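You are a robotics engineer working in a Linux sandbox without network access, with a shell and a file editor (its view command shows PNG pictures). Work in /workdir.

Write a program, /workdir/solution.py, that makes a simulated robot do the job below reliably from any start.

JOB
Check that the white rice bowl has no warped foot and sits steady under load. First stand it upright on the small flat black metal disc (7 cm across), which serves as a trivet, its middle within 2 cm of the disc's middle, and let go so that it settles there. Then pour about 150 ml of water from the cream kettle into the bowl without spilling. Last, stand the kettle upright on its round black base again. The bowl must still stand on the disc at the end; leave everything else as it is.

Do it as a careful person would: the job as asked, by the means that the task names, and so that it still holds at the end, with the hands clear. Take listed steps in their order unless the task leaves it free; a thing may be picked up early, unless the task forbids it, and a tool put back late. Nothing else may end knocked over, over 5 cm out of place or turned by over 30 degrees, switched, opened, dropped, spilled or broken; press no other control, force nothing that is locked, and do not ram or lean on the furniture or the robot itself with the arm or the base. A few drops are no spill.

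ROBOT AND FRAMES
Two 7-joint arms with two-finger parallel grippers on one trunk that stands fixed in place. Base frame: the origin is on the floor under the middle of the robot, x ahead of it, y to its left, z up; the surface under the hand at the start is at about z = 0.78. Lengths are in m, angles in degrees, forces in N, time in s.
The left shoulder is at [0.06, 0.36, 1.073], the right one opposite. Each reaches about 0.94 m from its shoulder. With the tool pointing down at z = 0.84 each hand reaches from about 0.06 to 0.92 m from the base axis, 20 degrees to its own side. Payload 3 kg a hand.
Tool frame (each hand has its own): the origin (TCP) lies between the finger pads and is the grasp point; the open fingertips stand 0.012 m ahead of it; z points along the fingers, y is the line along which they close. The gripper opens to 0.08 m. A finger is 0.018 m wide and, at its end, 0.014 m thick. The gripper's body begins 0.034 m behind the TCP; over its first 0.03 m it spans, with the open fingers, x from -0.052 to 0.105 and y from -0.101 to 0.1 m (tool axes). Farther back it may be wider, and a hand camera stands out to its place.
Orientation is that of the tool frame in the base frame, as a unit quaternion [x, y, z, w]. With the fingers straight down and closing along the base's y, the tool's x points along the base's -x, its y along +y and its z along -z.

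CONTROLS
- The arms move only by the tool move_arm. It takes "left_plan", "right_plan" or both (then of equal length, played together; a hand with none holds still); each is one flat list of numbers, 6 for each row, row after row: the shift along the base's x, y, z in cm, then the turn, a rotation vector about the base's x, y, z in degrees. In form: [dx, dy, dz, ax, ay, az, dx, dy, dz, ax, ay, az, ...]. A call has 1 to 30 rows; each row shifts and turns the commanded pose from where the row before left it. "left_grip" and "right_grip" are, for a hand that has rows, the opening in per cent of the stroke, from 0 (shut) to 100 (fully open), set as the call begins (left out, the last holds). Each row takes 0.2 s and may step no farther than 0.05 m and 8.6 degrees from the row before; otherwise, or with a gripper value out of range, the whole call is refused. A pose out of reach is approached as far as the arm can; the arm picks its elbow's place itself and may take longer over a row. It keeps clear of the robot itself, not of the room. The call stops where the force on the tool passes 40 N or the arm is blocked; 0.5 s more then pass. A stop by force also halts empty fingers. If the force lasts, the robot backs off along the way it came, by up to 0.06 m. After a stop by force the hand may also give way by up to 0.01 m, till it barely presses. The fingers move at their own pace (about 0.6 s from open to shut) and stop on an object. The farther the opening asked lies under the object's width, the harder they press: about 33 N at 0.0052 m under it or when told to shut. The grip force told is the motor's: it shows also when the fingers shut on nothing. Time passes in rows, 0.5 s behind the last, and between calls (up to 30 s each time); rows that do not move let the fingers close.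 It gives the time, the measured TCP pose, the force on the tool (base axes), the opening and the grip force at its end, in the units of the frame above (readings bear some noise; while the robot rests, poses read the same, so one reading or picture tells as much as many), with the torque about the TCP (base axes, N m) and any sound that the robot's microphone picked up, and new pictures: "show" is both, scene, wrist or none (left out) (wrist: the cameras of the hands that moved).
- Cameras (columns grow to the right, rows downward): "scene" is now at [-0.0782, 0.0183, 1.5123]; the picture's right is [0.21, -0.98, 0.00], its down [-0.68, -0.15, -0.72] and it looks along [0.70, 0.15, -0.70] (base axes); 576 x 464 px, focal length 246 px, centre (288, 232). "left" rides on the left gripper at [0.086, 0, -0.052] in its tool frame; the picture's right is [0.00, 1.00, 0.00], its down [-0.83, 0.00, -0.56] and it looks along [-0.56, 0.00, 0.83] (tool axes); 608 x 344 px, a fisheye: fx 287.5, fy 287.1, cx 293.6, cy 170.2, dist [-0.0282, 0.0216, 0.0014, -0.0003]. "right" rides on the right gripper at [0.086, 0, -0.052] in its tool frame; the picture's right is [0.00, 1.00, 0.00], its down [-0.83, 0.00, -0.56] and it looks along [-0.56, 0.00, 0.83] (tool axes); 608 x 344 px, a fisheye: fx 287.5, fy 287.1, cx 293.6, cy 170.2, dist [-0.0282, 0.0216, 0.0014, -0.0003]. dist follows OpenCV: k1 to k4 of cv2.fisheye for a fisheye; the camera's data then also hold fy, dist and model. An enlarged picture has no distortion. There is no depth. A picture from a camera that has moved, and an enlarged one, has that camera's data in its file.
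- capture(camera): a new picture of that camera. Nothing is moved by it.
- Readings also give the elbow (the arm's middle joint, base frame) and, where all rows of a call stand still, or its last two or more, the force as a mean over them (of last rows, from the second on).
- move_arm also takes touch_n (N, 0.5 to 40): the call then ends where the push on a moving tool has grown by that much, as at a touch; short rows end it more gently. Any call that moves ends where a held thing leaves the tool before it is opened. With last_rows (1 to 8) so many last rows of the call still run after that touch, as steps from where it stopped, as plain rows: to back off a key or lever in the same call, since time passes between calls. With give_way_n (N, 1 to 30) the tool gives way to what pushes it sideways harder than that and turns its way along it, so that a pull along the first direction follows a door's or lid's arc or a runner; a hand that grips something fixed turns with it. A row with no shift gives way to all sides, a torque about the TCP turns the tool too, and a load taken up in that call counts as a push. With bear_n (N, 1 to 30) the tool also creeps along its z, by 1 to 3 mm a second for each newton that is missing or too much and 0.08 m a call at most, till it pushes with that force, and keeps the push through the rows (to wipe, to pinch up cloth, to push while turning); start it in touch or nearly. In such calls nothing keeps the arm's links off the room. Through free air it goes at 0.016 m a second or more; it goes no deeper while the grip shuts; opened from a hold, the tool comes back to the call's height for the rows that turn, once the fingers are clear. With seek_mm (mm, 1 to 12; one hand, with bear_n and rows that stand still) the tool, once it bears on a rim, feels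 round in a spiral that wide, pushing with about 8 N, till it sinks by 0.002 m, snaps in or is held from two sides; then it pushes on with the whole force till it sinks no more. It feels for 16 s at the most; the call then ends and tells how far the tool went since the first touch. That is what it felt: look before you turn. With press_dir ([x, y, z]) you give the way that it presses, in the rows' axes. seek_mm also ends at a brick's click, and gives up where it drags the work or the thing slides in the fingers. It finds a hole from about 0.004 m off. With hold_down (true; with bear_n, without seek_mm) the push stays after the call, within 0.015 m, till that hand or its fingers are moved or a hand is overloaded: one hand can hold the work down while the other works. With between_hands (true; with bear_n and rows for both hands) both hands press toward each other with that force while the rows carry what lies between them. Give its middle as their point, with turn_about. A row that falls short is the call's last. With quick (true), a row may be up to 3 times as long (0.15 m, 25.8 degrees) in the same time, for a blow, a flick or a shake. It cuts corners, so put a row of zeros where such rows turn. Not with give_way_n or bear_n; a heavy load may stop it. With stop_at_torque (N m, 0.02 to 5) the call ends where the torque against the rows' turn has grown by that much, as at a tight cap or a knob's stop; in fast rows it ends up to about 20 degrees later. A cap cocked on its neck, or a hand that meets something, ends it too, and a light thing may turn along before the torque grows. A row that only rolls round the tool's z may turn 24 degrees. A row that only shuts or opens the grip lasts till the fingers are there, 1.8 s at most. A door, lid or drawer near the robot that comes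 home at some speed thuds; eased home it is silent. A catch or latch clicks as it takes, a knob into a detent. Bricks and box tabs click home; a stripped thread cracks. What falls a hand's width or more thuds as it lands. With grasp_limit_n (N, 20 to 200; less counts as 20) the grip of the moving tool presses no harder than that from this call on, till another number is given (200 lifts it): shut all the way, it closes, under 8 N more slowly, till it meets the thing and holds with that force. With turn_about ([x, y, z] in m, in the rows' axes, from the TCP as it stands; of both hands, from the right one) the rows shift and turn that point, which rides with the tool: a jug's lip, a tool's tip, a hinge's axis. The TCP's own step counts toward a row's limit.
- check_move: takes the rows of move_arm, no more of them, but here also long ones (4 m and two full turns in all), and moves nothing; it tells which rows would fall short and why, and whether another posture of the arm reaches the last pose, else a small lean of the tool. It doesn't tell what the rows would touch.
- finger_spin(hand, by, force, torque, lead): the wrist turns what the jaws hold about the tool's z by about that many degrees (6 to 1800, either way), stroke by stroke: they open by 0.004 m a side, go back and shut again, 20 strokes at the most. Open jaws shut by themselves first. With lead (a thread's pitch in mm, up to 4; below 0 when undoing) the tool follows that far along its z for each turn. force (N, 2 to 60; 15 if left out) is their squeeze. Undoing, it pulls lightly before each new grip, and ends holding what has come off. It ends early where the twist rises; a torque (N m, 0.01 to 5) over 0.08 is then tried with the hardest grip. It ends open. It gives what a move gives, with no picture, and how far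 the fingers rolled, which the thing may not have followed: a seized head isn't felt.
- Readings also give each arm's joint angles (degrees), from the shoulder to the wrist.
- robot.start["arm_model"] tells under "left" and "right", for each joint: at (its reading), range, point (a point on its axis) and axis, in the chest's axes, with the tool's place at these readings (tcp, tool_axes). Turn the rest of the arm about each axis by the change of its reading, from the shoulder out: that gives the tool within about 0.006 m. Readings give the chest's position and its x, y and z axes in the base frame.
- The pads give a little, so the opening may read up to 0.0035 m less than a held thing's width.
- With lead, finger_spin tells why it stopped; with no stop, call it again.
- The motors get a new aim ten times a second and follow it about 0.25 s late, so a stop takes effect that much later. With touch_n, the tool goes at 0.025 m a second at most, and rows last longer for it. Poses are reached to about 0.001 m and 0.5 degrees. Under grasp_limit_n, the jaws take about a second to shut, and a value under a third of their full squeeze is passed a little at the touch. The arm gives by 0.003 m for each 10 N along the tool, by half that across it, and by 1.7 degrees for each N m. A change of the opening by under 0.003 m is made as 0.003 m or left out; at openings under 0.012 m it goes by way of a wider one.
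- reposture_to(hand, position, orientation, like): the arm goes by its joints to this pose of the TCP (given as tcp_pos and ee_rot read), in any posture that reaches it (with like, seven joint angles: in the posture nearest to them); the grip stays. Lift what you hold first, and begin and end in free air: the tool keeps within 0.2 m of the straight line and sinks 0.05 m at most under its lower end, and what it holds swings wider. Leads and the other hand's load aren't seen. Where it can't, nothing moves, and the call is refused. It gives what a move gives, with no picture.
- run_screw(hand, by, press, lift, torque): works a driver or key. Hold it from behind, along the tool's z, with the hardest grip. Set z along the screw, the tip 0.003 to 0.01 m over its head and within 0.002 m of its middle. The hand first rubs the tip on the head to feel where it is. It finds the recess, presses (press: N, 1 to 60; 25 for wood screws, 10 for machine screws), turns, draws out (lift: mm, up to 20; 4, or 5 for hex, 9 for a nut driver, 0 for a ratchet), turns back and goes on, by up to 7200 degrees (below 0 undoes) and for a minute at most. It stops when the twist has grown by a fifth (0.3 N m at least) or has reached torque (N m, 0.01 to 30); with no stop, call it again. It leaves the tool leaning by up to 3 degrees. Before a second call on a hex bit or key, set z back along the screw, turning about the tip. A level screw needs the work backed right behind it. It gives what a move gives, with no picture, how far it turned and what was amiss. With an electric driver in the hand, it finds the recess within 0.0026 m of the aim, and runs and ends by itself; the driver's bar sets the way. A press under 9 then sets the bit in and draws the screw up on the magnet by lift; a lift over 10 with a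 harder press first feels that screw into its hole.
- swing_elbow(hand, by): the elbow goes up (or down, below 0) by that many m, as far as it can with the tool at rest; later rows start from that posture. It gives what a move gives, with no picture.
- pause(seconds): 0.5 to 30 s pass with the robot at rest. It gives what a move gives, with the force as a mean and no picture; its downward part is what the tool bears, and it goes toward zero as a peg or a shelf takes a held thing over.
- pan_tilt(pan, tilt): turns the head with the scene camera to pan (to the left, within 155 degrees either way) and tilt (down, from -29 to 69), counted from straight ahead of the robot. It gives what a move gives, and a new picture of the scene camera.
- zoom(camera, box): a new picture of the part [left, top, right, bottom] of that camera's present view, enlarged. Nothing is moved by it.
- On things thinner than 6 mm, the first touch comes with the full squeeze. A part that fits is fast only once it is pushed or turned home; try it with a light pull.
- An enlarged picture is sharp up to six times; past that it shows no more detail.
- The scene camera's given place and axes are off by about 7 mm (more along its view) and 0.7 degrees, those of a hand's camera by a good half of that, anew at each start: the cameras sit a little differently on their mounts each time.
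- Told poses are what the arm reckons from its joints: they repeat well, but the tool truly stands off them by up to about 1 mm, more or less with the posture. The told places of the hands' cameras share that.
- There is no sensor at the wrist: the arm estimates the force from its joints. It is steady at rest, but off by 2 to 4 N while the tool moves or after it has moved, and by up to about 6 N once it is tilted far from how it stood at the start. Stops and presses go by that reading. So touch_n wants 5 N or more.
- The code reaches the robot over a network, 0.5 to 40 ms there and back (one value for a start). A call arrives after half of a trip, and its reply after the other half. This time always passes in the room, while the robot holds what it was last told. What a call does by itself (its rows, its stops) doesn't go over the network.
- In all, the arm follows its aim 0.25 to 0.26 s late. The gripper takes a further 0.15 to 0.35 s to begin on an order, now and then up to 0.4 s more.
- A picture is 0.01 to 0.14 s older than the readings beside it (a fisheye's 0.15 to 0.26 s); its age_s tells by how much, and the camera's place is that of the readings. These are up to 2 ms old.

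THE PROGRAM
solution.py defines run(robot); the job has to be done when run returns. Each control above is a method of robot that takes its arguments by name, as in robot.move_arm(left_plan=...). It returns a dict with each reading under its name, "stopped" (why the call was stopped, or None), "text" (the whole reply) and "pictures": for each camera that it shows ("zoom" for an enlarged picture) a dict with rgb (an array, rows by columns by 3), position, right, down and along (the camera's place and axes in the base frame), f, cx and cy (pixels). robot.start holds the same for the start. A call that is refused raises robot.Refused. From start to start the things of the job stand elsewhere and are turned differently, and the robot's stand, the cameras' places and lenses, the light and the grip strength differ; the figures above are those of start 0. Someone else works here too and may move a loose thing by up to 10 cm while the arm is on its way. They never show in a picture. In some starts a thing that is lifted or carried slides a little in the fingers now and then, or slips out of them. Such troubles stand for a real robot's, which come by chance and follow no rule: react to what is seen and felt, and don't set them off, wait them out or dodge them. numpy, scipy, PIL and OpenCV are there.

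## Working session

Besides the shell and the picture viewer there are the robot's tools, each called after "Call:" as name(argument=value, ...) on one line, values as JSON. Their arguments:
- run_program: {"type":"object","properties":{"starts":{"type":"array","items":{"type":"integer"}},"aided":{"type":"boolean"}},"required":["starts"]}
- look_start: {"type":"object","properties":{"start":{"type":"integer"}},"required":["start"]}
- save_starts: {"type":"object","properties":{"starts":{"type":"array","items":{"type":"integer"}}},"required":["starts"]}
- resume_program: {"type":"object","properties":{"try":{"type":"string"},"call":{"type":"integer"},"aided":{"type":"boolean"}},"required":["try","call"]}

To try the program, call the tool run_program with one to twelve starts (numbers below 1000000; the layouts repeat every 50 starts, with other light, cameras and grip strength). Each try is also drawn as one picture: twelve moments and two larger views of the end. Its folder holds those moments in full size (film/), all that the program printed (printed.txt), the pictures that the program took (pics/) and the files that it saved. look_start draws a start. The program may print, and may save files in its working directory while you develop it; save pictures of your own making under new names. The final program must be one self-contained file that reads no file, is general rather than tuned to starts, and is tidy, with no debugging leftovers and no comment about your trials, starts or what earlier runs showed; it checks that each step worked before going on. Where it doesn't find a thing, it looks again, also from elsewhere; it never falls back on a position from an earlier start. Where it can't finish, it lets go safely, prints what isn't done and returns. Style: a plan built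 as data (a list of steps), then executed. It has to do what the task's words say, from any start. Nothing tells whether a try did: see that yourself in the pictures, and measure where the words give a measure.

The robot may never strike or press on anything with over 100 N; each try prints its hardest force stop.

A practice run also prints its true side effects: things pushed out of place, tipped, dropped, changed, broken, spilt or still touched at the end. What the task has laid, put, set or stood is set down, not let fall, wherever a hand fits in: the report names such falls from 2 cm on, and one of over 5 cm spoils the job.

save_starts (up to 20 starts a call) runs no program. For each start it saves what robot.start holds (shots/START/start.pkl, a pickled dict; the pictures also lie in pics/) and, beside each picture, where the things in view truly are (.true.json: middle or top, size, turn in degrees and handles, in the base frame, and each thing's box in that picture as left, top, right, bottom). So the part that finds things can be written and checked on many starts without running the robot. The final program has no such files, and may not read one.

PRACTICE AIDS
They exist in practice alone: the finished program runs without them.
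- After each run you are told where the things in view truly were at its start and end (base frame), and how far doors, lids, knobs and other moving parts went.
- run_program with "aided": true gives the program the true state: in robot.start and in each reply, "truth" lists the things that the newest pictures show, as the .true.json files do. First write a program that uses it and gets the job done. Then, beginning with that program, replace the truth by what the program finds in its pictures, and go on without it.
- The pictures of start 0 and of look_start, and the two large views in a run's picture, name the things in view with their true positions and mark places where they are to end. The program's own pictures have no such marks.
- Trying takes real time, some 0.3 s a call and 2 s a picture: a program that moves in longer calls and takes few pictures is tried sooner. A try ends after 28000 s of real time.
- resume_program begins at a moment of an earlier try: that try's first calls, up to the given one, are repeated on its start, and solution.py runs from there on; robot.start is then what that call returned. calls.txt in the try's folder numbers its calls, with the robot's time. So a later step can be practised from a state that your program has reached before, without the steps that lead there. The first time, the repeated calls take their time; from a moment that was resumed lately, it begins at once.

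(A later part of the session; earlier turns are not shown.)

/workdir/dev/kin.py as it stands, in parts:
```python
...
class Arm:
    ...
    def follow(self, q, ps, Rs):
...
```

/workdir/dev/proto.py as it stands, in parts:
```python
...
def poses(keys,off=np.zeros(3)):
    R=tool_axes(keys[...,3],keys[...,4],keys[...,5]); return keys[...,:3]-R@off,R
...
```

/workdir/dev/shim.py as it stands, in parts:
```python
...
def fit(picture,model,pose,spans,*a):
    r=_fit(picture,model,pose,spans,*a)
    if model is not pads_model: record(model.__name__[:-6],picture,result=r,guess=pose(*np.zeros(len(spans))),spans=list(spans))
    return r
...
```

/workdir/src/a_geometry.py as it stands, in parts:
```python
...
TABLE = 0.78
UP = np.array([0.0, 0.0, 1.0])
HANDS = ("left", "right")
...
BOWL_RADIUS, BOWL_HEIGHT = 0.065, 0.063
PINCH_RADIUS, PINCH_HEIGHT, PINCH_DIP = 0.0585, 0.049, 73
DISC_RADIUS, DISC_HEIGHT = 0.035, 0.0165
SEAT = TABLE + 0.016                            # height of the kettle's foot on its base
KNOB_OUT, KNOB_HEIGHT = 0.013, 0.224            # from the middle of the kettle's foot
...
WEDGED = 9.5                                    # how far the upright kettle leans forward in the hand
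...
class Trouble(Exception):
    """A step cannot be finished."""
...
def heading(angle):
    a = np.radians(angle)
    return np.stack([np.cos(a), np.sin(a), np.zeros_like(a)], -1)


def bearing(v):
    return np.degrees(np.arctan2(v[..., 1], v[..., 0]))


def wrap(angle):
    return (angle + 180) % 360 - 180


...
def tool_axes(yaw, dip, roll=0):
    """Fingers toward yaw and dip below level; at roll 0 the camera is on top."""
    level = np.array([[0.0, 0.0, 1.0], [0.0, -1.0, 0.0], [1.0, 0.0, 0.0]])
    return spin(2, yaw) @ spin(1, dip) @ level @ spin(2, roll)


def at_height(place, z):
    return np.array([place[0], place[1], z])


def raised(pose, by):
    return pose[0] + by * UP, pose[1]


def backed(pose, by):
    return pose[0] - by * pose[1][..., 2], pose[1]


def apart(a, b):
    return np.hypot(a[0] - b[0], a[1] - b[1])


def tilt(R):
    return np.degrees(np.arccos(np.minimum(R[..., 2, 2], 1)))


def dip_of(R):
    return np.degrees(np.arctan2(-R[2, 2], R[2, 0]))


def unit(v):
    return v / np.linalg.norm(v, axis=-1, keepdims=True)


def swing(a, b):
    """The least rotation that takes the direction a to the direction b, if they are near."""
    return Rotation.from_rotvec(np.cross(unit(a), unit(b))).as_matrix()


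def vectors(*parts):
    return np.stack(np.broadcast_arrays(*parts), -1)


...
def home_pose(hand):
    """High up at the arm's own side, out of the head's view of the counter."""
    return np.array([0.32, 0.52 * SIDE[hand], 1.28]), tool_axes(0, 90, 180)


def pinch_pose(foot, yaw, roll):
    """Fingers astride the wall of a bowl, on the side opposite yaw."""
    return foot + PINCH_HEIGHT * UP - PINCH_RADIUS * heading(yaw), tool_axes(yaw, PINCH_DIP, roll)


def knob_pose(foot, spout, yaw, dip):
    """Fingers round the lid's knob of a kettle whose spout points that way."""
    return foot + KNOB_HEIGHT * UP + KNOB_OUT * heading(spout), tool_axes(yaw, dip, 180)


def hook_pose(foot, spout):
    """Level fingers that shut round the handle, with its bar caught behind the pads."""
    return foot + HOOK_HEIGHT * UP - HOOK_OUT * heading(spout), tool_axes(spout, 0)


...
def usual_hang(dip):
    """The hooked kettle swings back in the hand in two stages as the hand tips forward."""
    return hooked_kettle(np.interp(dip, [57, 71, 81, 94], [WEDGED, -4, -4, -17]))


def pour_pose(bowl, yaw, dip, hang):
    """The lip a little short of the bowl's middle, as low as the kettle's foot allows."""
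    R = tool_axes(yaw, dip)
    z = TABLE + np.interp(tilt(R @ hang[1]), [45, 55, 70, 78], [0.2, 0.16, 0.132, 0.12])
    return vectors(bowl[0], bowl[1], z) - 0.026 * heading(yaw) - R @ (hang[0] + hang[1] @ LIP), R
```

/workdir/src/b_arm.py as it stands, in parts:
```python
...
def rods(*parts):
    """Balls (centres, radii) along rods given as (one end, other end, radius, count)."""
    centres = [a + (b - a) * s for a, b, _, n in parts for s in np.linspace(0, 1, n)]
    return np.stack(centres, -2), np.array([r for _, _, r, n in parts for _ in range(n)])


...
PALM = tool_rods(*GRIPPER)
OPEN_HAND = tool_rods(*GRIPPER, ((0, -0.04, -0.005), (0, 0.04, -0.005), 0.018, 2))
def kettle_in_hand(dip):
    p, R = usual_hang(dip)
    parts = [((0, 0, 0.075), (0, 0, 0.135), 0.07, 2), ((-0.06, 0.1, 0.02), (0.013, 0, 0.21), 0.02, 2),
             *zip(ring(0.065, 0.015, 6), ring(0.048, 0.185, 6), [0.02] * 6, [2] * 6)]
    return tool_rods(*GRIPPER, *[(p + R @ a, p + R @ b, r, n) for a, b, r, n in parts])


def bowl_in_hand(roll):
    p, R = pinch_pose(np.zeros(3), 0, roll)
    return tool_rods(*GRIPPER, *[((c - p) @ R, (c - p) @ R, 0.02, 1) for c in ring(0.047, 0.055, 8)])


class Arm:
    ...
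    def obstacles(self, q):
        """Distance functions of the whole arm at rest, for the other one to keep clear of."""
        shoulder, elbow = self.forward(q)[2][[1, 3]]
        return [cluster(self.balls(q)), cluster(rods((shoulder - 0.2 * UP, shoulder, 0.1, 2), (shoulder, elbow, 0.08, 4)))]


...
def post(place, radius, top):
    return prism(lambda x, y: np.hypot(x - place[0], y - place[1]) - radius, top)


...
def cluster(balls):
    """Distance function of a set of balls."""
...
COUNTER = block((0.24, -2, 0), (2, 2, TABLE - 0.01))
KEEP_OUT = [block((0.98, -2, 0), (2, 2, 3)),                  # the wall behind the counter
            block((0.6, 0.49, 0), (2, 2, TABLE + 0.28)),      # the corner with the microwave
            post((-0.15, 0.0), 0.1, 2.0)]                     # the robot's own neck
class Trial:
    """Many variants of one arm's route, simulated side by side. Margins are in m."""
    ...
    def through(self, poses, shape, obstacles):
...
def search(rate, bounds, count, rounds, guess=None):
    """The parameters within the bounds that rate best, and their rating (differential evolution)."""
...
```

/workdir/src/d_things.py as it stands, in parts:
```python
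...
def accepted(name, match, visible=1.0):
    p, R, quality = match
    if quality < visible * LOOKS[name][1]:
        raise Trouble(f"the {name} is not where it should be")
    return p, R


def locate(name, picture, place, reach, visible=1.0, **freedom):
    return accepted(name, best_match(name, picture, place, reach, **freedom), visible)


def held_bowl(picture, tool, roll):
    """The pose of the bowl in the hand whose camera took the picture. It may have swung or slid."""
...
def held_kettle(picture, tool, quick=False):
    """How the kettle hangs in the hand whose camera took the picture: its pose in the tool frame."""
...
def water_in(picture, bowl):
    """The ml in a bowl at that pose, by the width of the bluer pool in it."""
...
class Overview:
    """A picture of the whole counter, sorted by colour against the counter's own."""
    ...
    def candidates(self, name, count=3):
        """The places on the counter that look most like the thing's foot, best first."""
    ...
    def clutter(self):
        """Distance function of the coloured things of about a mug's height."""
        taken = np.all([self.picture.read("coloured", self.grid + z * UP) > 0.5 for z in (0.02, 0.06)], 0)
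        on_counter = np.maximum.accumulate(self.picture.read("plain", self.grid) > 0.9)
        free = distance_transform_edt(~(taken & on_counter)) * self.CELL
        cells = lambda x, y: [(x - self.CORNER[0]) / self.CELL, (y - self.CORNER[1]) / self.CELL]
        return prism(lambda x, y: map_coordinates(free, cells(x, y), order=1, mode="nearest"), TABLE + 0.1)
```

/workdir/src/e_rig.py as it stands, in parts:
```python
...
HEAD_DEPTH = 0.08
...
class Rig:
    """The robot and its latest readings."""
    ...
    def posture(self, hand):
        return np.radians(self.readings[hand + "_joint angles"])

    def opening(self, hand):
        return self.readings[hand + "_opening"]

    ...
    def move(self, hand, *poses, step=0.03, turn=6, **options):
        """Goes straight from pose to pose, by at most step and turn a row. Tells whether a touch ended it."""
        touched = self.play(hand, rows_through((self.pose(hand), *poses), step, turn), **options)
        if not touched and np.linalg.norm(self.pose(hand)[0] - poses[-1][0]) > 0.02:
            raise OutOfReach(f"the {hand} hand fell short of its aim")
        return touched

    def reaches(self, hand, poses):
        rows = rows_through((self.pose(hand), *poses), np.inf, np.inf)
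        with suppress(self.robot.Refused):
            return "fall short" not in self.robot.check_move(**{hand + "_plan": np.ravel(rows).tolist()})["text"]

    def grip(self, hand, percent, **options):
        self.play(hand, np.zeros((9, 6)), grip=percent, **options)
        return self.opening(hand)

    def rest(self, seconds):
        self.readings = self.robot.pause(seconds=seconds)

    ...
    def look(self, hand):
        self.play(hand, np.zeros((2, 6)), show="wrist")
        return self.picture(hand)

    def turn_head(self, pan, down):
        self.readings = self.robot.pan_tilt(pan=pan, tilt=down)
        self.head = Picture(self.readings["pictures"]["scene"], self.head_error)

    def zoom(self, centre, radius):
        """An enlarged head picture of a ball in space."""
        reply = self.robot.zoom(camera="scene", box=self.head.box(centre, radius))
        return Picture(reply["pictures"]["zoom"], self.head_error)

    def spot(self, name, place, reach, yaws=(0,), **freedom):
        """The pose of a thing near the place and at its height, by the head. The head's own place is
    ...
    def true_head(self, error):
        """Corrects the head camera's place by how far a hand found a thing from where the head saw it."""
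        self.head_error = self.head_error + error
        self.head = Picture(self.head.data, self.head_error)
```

```bash
cd /workdir && cp -r src src_v1 && grep -h SHORT runs/03[0-6]*/printed.txt | cut -c1-260; cat > src/f_routes.py <<'E'
# ---------------------------------------------------------------- routes
# A route names the legs of an errand. It depends on a way: a hand and some free parameters,
# which are chosen by simulating the arm along the route.

Leg = namedtuple("Leg", "poses shape obstacles")
CARRY_HEIGHT = 0.03
HOOK_BACK = 0.075


def kettle_obstacles(foot):
    return [post(foot, 0.135, SEAT + 0.175), post(foot, 0.06, SEAT + 0.2)]


def sight(place, eye, first):
    """The head's line of sight to a place, as an obstacle that begins some way from it."""
    view = unit(eye - place)
    return cluster(rods((place + first * view, place + 0.7 * view, 0.025, 14)))


def bowl_route(scene, way):
    """Pinches the bowl's wall and carries the bowl low over the counter to the disc."""
    pinch = pinch_pose(scene.bowl, way.yaw, way.roll)
    lifted = pinch_pose(at_height(scene.bowl, TABLE + CARRY_HEIGHT), way.yaw, way.roll)
    over, R = pinch_pose(at_height(scene.disc, TABLE + CARRY_HEIGHT), way.last_yaw, way.roll)
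    beside = over - 0.06 * R[..., 0]            # from here the camera sees the disc past the bowl
    midway = ((lifted[0] + beside) / 2 + np.cross(UP, beside - lifted[0]) * np.asarray(way.detour)[..., None],
              tool_axes((way.yaw + way.last_yaw) / 2, PINCH_DIP, way.roll))
    loaded, around = bowl_in_hand(way.roll), [COUNTER, scene.clutter, *kettle_obstacles(scene.kettle)]
    return {"approach": Leg([raised(pinch, 0.2)], OPEN_HAND, around),
            "pinch": Leg([pinch], PALM, around),
            "lift": Leg([lifted], loaded, around),
            "carry": Leg([midway, (beside, R)], loaded, around),
            "set down": Leg([(over, R)], loaded, around),
            "leave": Leg([raised((over, R), 0.2), home_pose(way.hand)], OPEN_HAND, around)}


BOWL_BOUNDS = {"yaw": (-75, 75), "last_yaw": (-100, 100), "detour": (-0.4, 0.4)}


def stroke_route(scene, way, spout):
    """Turns the kettle on its base by the lid's knob, lifting a little to ease its foot."""
    over = (at_height(scene.kettle, SEAT + KNOB_HEIGHT + 0.15) - 0.14 * heading(way.yaw), tool_axes(way.yaw, 82, 180))
    arc = [raised(knob_pose(scene.kettle, spout + way.by * s, way.yaw + way.by * (s - 0.5), way.dip), 0.003 * (s > 0))
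           for s in np.linspace(0, 1, 4)]
    around = [COUNTER, scene.clutter]
    return {"approach": Leg([over, backed(arc[0], 0.05)], OPEN_HAND, around),
            "turn": Leg(arc, PALM, around + kettle_obstacles(scene.kettle)),
            "leave": Leg([backed(arc[-1], 0.05), over], OPEN_HAND, around)}


def twist_route(scene, way):
    """Three strokes in a row."""
    strokes = [stroke_route(scene, way, scene.spout + k * way.by) for k in range(3)]
    legs = {(k, name): leg for k, stroke in enumerate(strokes) for name, leg in stroke.items()}
    return {**legs, "home": Leg([home_pose(way.hand)], OPEN_HAND, [])}


TWIST_BOUNDS = {"yaw": (-70, 70), "dip": (50, 88)}


def kettle_route(scene, way):
    """Hooks the handle, carries the kettle to the bowl and tips it, with the pool in the head's sight."""
    hook = hook_pose(scene.kettle, way.spout)
    ready, wedged = backed(hook, HOOK_BACK), (hook[0], tool_axes(way.spout, -WEDGED))
    via = vectors(way.x, way.y, way.z), tool_axes(way.yaw, way.dip)
    waiting = vectors(way.wait_x, way.wait_y, way.wait_z), tool_axes(way.wait_yaw, 20)
    around = [COUNTER, scene.clutter, post(scene.bowl, BOWL_RADIUS, scene.bowl[2] + BOWL_HEIGHT)]
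    watched = [COUNTER, scene.clutter, sight(scene.bowl + 0.04 * UP, scene.eye, 0.2)]

    def tipped(*dips):
        return [pour_pose(scene.bowl, way.wait_yaw + way.last_turn, dip, usual_hang(dip)) for dip in dips]
    return {"approach": Leg([via, raised(ready, 0.15)], OPEN_HAND, around + kettle_obstacles(scene.kettle)),
            "hook": Leg([ready, hook, wedged], PALM, around),
            "lift": Leg([raised(wedged, 0.04), backed(raised(hook, 0.1), 0.04)], PALM, around),
            "carry": Leg([waiting], kettle_in_hand(0), around),
            "see the base": Leg([waiting], kettle_in_hand(0), [sight(scene.kettle, scene.eye, 0.05)]),
            "aim": Leg(tipped(35), kettle_in_hand(0), around),
            "tip": Leg(tipped(55), kettle_in_hand(0), watched),
            "pour": Leg(tipped(70, 82), kettle_in_hand(75), watched),
            "pour on": Leg(tipped(94, 101), kettle_in_hand(94), watched)}


KETTLE_BOUNDS = {"x": (0.3, 0.65), "y": (-0.4, 0.4), "z": (1.1, 1.35), "yaw": (-100, 100), "dip": (20, 70),
                 "wait_x": (0.36, 0.72), "wait_y": (-0.4, 0.45), "wait_z": (1.05, 1.3), "wait_yaw": (-100, 100),
                 "last_turn": (-100, 100)}


def best_way(rig, scene, route, choices, bounds, effort=(40, 3), price=lambda way: 0, guess=None):
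    """The best way along a route that an arm can follow. Each choice fixes the hand and some parameters;
    the others are sought within the bounds, and again while no way has room to spare."""
    found, first = [], guess and [getattr(guess, name) for name in bounds]
    for least_margin in (0.01, 0.005, 0, -0.01):
        for choice in choices:
            hand, other = choice["hand"], OTHER[choice["hand"]]
            room = KEEP_OUT + [post(scene.urn, 0.16, TABLE + 0.44), *rig.arms[other].obstacles(rig.posture(other))]

            def way_of(free):
                return SimpleNamespace(**choice, **dict(zip(bounds, free)))

            def rate(*free):
                trial = Trial(rig.arms[hand], rig.posture(hand), len(free[0]))
                for leg in route(scene, way_of(free)).values():
                    trial.through(leg.poses, leg.shape, room + leg.obstacles)
                return -trial.cost - price(way_of(free)), trial.margin

            best = search(lambda *free: rate(*free)[0], list(bounds.values()), *effort, first)[0]
            if rig.reaches(hand, [pose for leg in route(scene, way_of(best)).values() for pose in leg.poses]):
                found.append((*np.ravel(rate(*best[:, None])), way_of(best)))
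        if found:
            _, margin, way = max(found, key=lambda entry: entry[0])
            if margin > least_margin:
                return way
    raise Trouble("no arm has a free way")
E
cat > src/g_job.py <<'E'
# ---------------------------------------------------------------- the job

HEAD_POSES = [(5, 45), (25, 50), (-15, 50), (5, 62)]
LONGEST_STROKE = 38
LAST_DIP = 106
# Where to stop pouring for 150 ml: a pool looks smaller while it first fills, and larger while it is topped up.
FIRST_LEVEL, LAST_LEVEL = 135, 163
LEAST_ML = 138
ATTEMPTS = 12


class Job:
    """The steps of the job. Each checks its own result and raises Trouble if it is not there."""

    def __init__(self, robot):
        self.rig = Rig(robot)
        self.scene = SimpleNamespace()  # where the things were last seen
        self.hand = self.way = None     # the working hand, and its way with the bowl or the kettle
        self.trail = []                 # that hand's poses since it left its home pose
        self.load, self.mark = None, 0  # what it holds, and how long the trail was when it took that
        self.hang = None                # the pose of the held kettle in the tool frame
        self.tilts = []                 # the kettle's tilt at each pose of the trail
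        self.dry_dip = 0                # no water runs till the hand dips this far
        self.covered = False            # whether the bowl has been let go over the disc
        self.placed = False             # whether it stands well on it
        self.water = 0.0                # the ml in it
        self.seated = True              # whether the kettle stands well on its base

    # ------------------------------------------------------------ there and back

    def go(self, *poses, **options):
        for pose in poses:
            self.trail.append(self.rig.pose(self.hand))
            self.rig.move(self.hand, pose, **options)

    def feel_for(self, pose, name):
        self.trail.append(self.rig.pose(self.hand))
        touched = self.rig.move(self.hand, pose, step=0.01, touch_n=8)
        if touched and np.linalg.norm(self.rig.pose(self.hand)[0] - pose[0]) > 0.006:
            raise Trouble(f"the hand touched something on its way to the {name}")

    def go_back(self, mark=0, **options):
        """Retraces the trail down to a mark, leaving out poses that the arm cannot take again."""
        while back := self.trail[mark:]:
            try:
                with suppress(OutOfReach):
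                    self.rig.move(self.hand, *back[::-1], **options)
            finally:
                here = self.rig.pose(self.hand)
                del self.trail[mark + np.argmax([unlike(here, pose) for pose in back] <= np.min(
                    [unlike(here, pose) for pose in back]) + 0.003):]

    def let_go(self):
        """Sets down what the hand holds, where it came from, and takes the hand home."""
        if self.load == "kettle":
            self.lower_kettle()
        elif self.load == "bowl":
            if self.rig.opening(self.hand) > 0.002:
                self.go_back(self.mark, step=0.02, turn=4)
                self.lower_bowl(raised(self.rig.pose(self.hand), -CARRY_HEIGHT - 0.005))
            self.release_bowl()
        else:
            self.rig.grip(self.hand, 60)
        self.go_back()

    # ------------------------------------------------------------ looking round

    def clear_view(self):
        for hand in HANDS:
            p, home = self.rig.pose(hand)[0], home_pose(hand)
            if apart(p, home[0]) > 0.02:
                self.rig.move(hand, (np.array([0.38, p[1], home[0][2]]), home[1]), home, step=0.04)

    def survey(self):
        """Finds the things with the head, which turns elsewhere while one of them is missing."""
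        rig, scene = self.rig, self.scene
        for pan, down in HEAD_POSES:
            rig.turn_head(pan, down)
            view = Overview(rig.head)
            self.placed = self.placed and self.bowl_stands()
            if not self.placed:
                disc = self.find(view, "disc", TABLE)
                bowl = self.find(view, "bowl", TABLE + (0 if disc else DISC_HEIGHT), tip=12 * self.covered)
                if not bowl or not (disc or self.covered):
                    continue
                scene.bowl, scene.disc = bowl[0], at_height((disc or bowl)[0], TABLE)
            kettle = self.find(view, "kettle", SEAT, yaws=range(0, 360, 60), turn=35)
            if kettle:
                self.note_kettle(kettle)
                scene.urn, scene.clutter, scene.eye = next(view.candidates("urn")), view.clutter(), rig.head.eye
                return
        raise Trouble("the bowl, the disc or the kettle is not to be seen")

    def find(self, view, name, z, **freedom):
        """The pose of a thing at the first likely place that a close look bears out."""
        for place in view.candidates(name):
            with suppress(Trouble):
                return self.rig.spot(name, at_height(place, z), 0.04, **freedom)
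        return None

    def bowl_stands(self):
        """Whether the head still sees the bowl where it was stood on the disc."""
        with suppress(Trouble):
            return apart(self.rig.spot("bowl", self.scene.bowl, 0.02, tip=10)[0], self.scene.bowl) < 0.012
        return False

    def bowl_picture(self):
        return self.rig.zoom(self.scene.bowl + 0.04 * UP, 0.1)

    def bowl_by_head(self, reach):
        """The pose of the bowl on the disc, with its distance from its size."""
        return locate("bowl", self.bowl_picture(), self.scene.bowl, reach, depth=HEAD_DEPTH, tip=10)

    def note_kettle(self, pose):
        self.scene.kettle, self.scene.spout = pose[0], bearing(pose[1][:, 0])

    def look_at_kettle(self, reach, turn):
        """Finds the standing kettle anew with the hand's camera, and returns the picture."""
        picture = self.rig.look(self.hand)
        self.note_kettle(locate("kettle", picture, self.scene.kettle, reach, 0.6, yaw=self.scene.spout, turn=turn))
        return picture

    # ------------------------------------------------------------ the bowl

    def pick_bowl(self):
        rig, scene = self.rig, self.scene
        choices = [{"hand": hand, "roll": roll} for hand in HANDS for roll in (90, -90)]
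        way = self.way = best_way(rig, scene, bowl_route, choices, BOWL_BOUNDS)
        hand = self.hand = way.hand
        pinch = pinch_pose(scene.bowl, way.yaw, way.roll)
        wall = pinch[0] - scene.bowl
        self.go(raised(pinch, 0.2), backed(pinch, 0.11), grip=50)
        error = locate("bowl", rig.look(hand), scene.bowl, 0.06, tip=12 * self.covered)[0] - scene.bowl
        self.go(backed(pinch_pose(scene.bowl + error, way.yaw, way.roll), 0.045))
        foot, axes = locate("bowl", rig.look(hand), scene.bowl + error, 0.015, depth=0.015, tip=12)
        rig.true_head(at_height(error, 0))
        scene.bowl, scene.disc = foot + axes @ wall - wall, scene.disc + at_height(error, 0)
        self.feel_for(pinch_pose(scene.bowl, way.yaw, way.roll), "bowl")
        if not 0.002 < rig.grip(hand, 0) < 0.012:
            raise Trouble("the fingers missed the bowl's wall")
        self.load, self.mark = "bowl", len(self.trail)
        rig.move(hand, raised(rig.pose(hand), CARRY_HEIGHT), step=0.01)

    def place_bowl(self):
        rig, scene, hand = self.rig, self.scene, self.hand
        self.go(*bowl_route(scene, self.way)["carry"].poses, step=0.02, turn=4)
        picture = rig.look(hand)
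        scene.disc = locate("disc", picture, scene.disc, 0.06, visible=0.7)[0]
        self.go(self.over_disc(picture), step=0.012, turn=3)
        over = self.over_disc(rig.look(hand))
        self.go(over, step=0.012, turn=3)
        self.covered = True
        height = self.lower_bowl(raised(over, -CARRY_HEIGHT))
        self.release_bowl()
        scene.bowl, axes = locate("bowl", rig.look(hand), scene.disc + DISC_HEIGHT * UP, 0.025, depth=0.02, tip=15)
        if apart(scene.bowl, scene.disc) > 0.012 or tilt(axes) > 10 or height < 0.006:
            raise Trouble("the bowl does not stand well on the disc")
        self.go_back()
        rig.true_head(scene.bowl - self.bowl_by_head(0.03)[0])
        self.placed = True

    def over_disc(self, picture):
        """The tool's pose that holds the bowl level over the disc, however it hangs in the fingers."""
        p, R = self.rig.pose(self.hand)
        if self.rig.opening(self.hand) < 0.002:
            raise Trouble("the bowl has slipped out of the fingers")
        foot, axes = held_bowl(picture, (p, R), self.way.roll)
        level = swing(axes[:, 2], UP)
        return at_height(self.scene.disc, TABLE + CARRY_HEIGHT) + level @ (p - foot), level @ R

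    def lower_bowl(self, down):
        """Lowers the bowl till it bears on something. Tells how far above the aim that was."""
        self.rig.move(self.hand, down, step=0.003, touch_n=5)
        return self.rig.pose(self.hand)[0][2] - down[0][2]

    def release_bowl(self):
        rig, hand = self.rig, self.hand
        there = rig.pose(hand)
        rig.grip(hand, 40)
        self.load = None
        self.trail[1:] = [raised(there, 0.2)]
        rig.move(hand, backed(there, 0.04), step=0.012)
        rig.move(hand, backed(there, 0.11))

    def check_bowl(self):
        if not self.placed:
            raise Trouble("the bowl has left its place on the disc")

    # ------------------------------------------------------------ turning the kettle

    def turning_price(self, way):
        """What it costs to turn the kettle, on its base and in the air."""
        twist = np.abs(wrap(way.spout - self.scene.spout)) * (1 if self.seated else 100)
        return 0.001 * (twist + np.abs(way.wait_yaw - way.spout) + np.abs(way.last_turn))

    def plan_pouring(self):
        self.way = best_way(self.rig, self.scene, kettle_route, [{"hand": hand} for hand in HANDS],
                            {"spout": (-60, 60), **KETTLE_BOUNDS}, (160, 12), self.turning_price)

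    def next_stroke(self):
        """How far to turn the kettle next; 0 once it stands as planned."""
        left = wrap(self.way.spout - self.scene.spout)
        return np.sign(left) * min(abs(left) + 1, LONGEST_STROKE) if abs(left) > 3 and self.seated else 0

    def turn_kettle(self):
        """The knob may slip in the fingers, so the hand looks at the kettle after each stroke."""
        scene = self.scene
        for _ in range(10):
            if not self.next_stroke():
                return
            choices = [{"hand": hand, "by": self.next_stroke()} for hand in HANDS]
            way = best_way(self.rig, scene, twist_route, choices, TWIST_BOUNDS)
            self.hand = way.hand
            self.go(stroke_route(scene, way, scene.spout)["approach"].poses[0], grip=60)
            self.look_at_kettle(0.04, 15)
            for _ in range(4):
                way.by = self.next_stroke()
                if way.by:
                    self.stroke(way)
            self.go_back()
        raise Trouble("the kettle does not turn on its base")

    def stroke(self, way):
        rig, scene, hand = self.rig, self.scene, self.hand
        self.go(stroke_route(scene, way, scene.spout)["approach"].poses[-1])
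        self.look_at_kettle(0.012, 0)
        legs = stroke_route(scene, way, scene.spout)
        knob, *arc = legs["turn"].poses
        self.feel_for(knob, "lid's knob")
        if not 0.015 < rig.grip(hand, 0) < 0.03:
            raise Trouble("the fingers missed the lid's knob")
        self.trail[1:] = legs["leave"].poses[::-1]
        rig.move(hand, *arc, turn=4)
        rig.grip(hand, 60)
        self.go_back(1)
        scene.spout += way.by / 2
        self.look_at_kettle(0.015, abs(way.by) / 2 + 8)

    # ------------------------------------------------------------ pouring

    def plan_again(self):
        """Fits the way to the kettle as it now stands, and looks at bowl and base while nothing hides them."""
        self.check_bowl()
        rig, scene = self.rig, self.scene
        self.way = best_way(rig, scene, kettle_route, [{"hand": self.way.hand, "spout": scene.spout}],
                            KETTLE_BOUNDS, (120, 8), self.turning_price, guess=self.way)
        scene.bowl_by_head, scene.base_by_head = self.bowl_by_head(0.015), rig.spot("base", scene.kettle, 0.03)[0]

    def lift_kettle(self):
        rig, scene = self.rig, self.scene
        hand = self.hand = self.way.hand
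        self.go(*kettle_route(scene, self.way)["approach"].poses, grip=70)
        self.look_at_kettle(0.04, 15)
        self.go(backed(hook_pose(scene.kettle, scene.spout), HOOK_BACK))
        scene.base = locate("base", self.look_at_kettle(0.012, 6), scene.kettle, 0.03, visible=0.6)[0]
        self.way.spout = scene.spout
        self.feel_for(hook_pose(scene.kettle, scene.spout), "handle")
        rig.grip(hand, 0, grasp_limit_n=20, give_way_n=6)
        if rig.grip(hand, 0, grasp_limit_n=200) > 0.004:
            raise Trouble("the fingers did not shut behind the handle")
        self.load, self.mark, self.seated = "kettle", len(self.trail), False
        wedged = rig.pose(hand)[0], tool_axes(scene.spout, -WEDGED)
        rig.move(hand, wedged, raised(wedged, 0.04), step=0.006, turn=1.5)
        self.look_at_load()
        if (rig.pose(hand)[0] + rig.pose(hand)[1] @ self.hang[0])[2] < SEAT + 0.02:
            raise Trouble("the kettle has slid in the hand")
        rig.move(hand, kettle_route(scene, self.way)["lift"].poses[-1], step=0.02, turn=3)

    def look_at_load(self, quick=False):
        self.hang = held_kettle(self.rig.look(self.hand), self.rig.pose(self.hand), quick)

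    def kettle_axes(self):
        return self.rig.pose(self.hand)[1] @ self.hang[1]

    def carry_kettle(self):
        self.go(*kettle_route(self.scene, self.way)["carry"].poses, step=0.02, turn=3)
        self.look_at_load()
        self.tip(35, step=0.02, turn=3)
        self.tip(46, step=0.015, turn=2)
        foot, axes = self.scene.bowl_by_head
        match = fit(self.bowl_picture(), bowl_model, lambda dx, dy: (foot + vectors(dx, dy, 0.0), axes), [0.002] * 2)
        accepted("bowl", match, 0.7)

    def tip(self, dip, **pace):
        """Tips the hand with the kettle's lip over the bowl, and sees how the kettle hangs then."""
        rig, hand = self.rig, self.hand
        del self.tilts[len(self.trail):]
        self.tilts += [tilt(self.kettle_axes())] * (len(self.trail) + 1 - len(self.tilts))
        self.go(pour_pose(self.scene.bowl, self.way.wait_yaw + self.way.last_turn, dip, self.hang),
                show="wrist", **pace)
        self.hang = held_kettle(rig.picture(hand), rig.pose(hand), quick=True)

    def gauge(self):
        return water_in(self.bowl_picture(), self.scene.bowl_by_head)

    def pour(self):
        """Pours, tips back, measures the still pool, and tops it up if it is short."""
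        self.dry_dip = min(self.dry_dip, 70)
        for _ in range(4):
            self.pour_to(np.clip(self.water + 45, FIRST_LEVEL, LAST_LEVEL))
            dry = np.flatnonzero(np.array(self.tilts) < tilt(self.kettle_axes()) - 5)
            self.go_back(max([self.mark + 2, *dry]), step=0.02, turn=3.5)
            self.rig.rest(0.5)
            self.look_at_load(quick=True)
            self.water = self.gauge()
            if self.water >= LEAST_ML:
                return
        raise Trouble(f"only {self.water:.0f} ml are in the bowl")

    def pour_to(self, level):
        """Tips the kettle on whenever the water runs too slowly, till the pool is about to reach the level."""
        rig, hand = self.rig, self.hand
        flow, settled = 0, True
        for _ in range(120):
            dip, missing, then = dip_of(rig.pose(hand)[1]), level - self.water, rig.readings["t"]
            if flow >= missing or dip > LAST_DIP:
                break
            if flow > missing / 6 or not settled:
                settled = True
                rig.rest(0.5)
            else:
                settled = self.water == 0 or dip < self.dry_dip - 3
                self.tip(dip + np.clip(max(self.dry_dip - dip, missing / 45), 0.8, 3), step=0.01, turn=1.5)
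            lapse = rig.readings["t"] - then
            water = self.gauge() or self.water + flow * lapse
            flow, self.water = (flow + (water - self.water) / lapse) / 2, water
        self.dry_dip = dip - 2

    # ------------------------------------------------------------ putting the kettle back

    def return_kettle(self):
        rig, scene = self.rig, self.scene
        if len(self.trail) > self.mark + 1:
            self.go_back(self.mark + 1, step=0.02, turn=3.5)
            with suppress(Trouble):
                shift = rig.spot("base", scene.base_by_head, 0.11)[0] - scene.base_by_head
                if np.linalg.norm(shift) > 0.004:
                    scene.base = scene.base + shift
        self.lower_kettle()
        scene.kettle = scene.base
        picture = self.look_at_kettle(0.02, 8)
        if apart(scene.kettle, locate("base", picture, scene.base, 0.02, visible=0.6)[0]) > 0.008:
            raise Trouble("the kettle does not stand well on its base")
        self.seated = True
        self.go_back()

    def lower_kettle(self):
        """Stands the held kettle on its base, lets go and backs off."""
        rig, hand, scene = self.rig, self.hand, self.scene
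        self.go_back(self.mark, step=0.02, turn=3)
        for height, pace in ((0.02, {"step": 0.012}), (-0.015, {"step": 0.003, "touch_n": 12})):
            self.look_at_load()
            R = swing(self.kettle_axes()[:, 2], UP) @ rig.pose(hand)[1]
            p = scene.base + height * UP - R @ self.hang[0]
            rig.move(hand, (at_height(p, max(p[2], rig.pose(hand)[0][2] - 0.05)), R), (p, R), turn=2, **pace)
        hook = rig.pose(hand)[0], tool_axes(scene.spout, 0)
        rig.move(hand, hook, turn=1.5)
        rig.grip(hand, 70)
        self.load = None
        del self.trail[self.mark - 1:]
        rig.move(hand, backed(hook, HOOK_BACK), step=0.012)


# ---------------------------------------------------------------- the plan

def always(job):
    return True


def hand_out(job):
    return bool(job.trail)


def bowl_astray(job):
    return not job.placed


def water_short(job):
    return job.water < LEAST_ML


def kettle_astray(job):
    return not job.seated


def kettle_wanted(job):
    return water_short(job) or kettle_astray(job)


LET_GO = ("let go and take the hand back", Job.let_go, hand_out)
PLAN = [  # what is to be done, how, and when it is still needed
    LET_GO,
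    ("clear the view of the counter", Job.clear_view, always),
    ("find the things", Job.survey, bowl_astray),
    ("pick up the bowl", Job.pick_bowl, bowl_astray),
    ("stand the bowl on the disc", Job.place_bowl, bowl_astray),
    ("look at the things again", Job.survey, always),
    ("check that the bowl stands on the disc", Job.check_bowl, always),
    ("choose a hand and a way for the kettle", Job.plan_pouring, kettle_wanted),
    ("turn the kettle's handle toward that hand", Job.turn_kettle, kettle_wanted),
    ("look at the turned kettle", Job.survey, kettle_wanted),
    ("fit the way to the turned kettle", Job.plan_again, kettle_wanted),
    ("lift the kettle", Job.lift_kettle, kettle_wanted),
    ("carry the kettle to the bowl", Job.carry_kettle, water_short),
    ("pour 150 ml into the bowl", Job.pour, water_short),
    ("stand the kettle on its base", Job.return_kettle, kettle_astray),
    ("look at the result", Job.survey, always),
    ("check that the bowl still stands on the disc", Job.check_bowl, always),
]
GOALS = [("standing the bowl on the disc", bowl_astray), ("pouring 150 ml into the bowl", water_short),
         ("standing the kettle on its base", kettle_astray), ("taking the hand clear", hand_out)]


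def carry_out(job, plan):
    """Runs the steps that are still needed. Tells whether all of them worked."""
    for name, step, needed in plan:
        try:
            if needed(job):
                step(job)
        except (Trouble, job.rig.robot.Refused) as trouble:
            print(f"Could not {name}: {trouble}.")
            return False
    return True


def run(robot):
    job = Job(robot)
    if any(carry_out(job, PLAN) for _ in range(ATTEMPTS)):
        print(f"Done: the bowl stands on the disc with about {job.water:.0f} ml, the kettle on its base.")
    else:
        carry_out(job, [LET_GO])
        print("Not done:", "; ".join(goal for goal, missed in GOALS if missed(job)) or "the last check")
E
```

```text
seat touch [-9.0]; SHORT 228 ["left hand out of reach, approached as far as the arm can: row 1 (row 1: the arm can't take that pose from this posture; short by 0.0 m and 3.0 degrees)"] [[50.9, 60.3, -17.0, 72.9, -119.5, 51.2, -29.7]]
seat touch [-5.9]; SHORT 196 ["left hand out of reach, approached as far as the arm can: row 1 (row 1: the arm can't take that pose from this posture; short by 0.0 m and 3.0 degrees)"] [[24.5, 50.7, 7.3, 87.1, 143.7, 52.6, 18.7]]
```

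```bash
cd /workdir && ls && ls src src_v1 dev && wc -l src/*.py && cat build.sh
```

```text
build.sh
dev
pics
runs
shots
solution.py
src
src_v1
start0
dev:
__pycache__
an.py
bf.py
cam.py
e1.py
e2.py
e3.py
e4.py
e5.py
e6.py
e7.py
e8.py
e9.py
ed.py
h1.py
k1.py
k2.py
kin.py
layouts.py
lib.py
logs.py
mont.py
plan1.py
plan2.py
plan3.py
plan4.py
plan5.py
proto.py
rep.py
s2.py
s3.py
shape.py
shim.py
summ.py
sv.py
v0.py
v1.py
v2.py
w0.py
w1.py
x1.py
x2.py
x3.py
x4.py
x5.py
x6.py

src:
a_geometry.py
b_arm.py
c_camera.py
d_things.py
e_rig.py
f_routes.py
g_job.py

src_v1:
a_geometry.py
b_arm.py
c_camera.py
d_things.py
e_rig.py
f_routes.py
g_job.py
  147 src/a_geometry.py
  178 src/b_arm.py
  103 src/c_camera.py
  181 src/d_things.py
   95 src/e_rig.py
  113 src/f_routes.py
  432 src/g_job.py
 1249 total
#!/bin/bash
# usage: build.sh [extra dev files]
cd /workdir
python - "$@" <<'P'
import glob,sys
parts=[open(f).read().strip('\n') for f in sorted(glob.glob('src/*.py'))+sys.argv[1:]]
open('solution.py','w').write('\n\n\n'.join(parts)+'\n')
P
python -c "import solution" && wc -l solution.py
```

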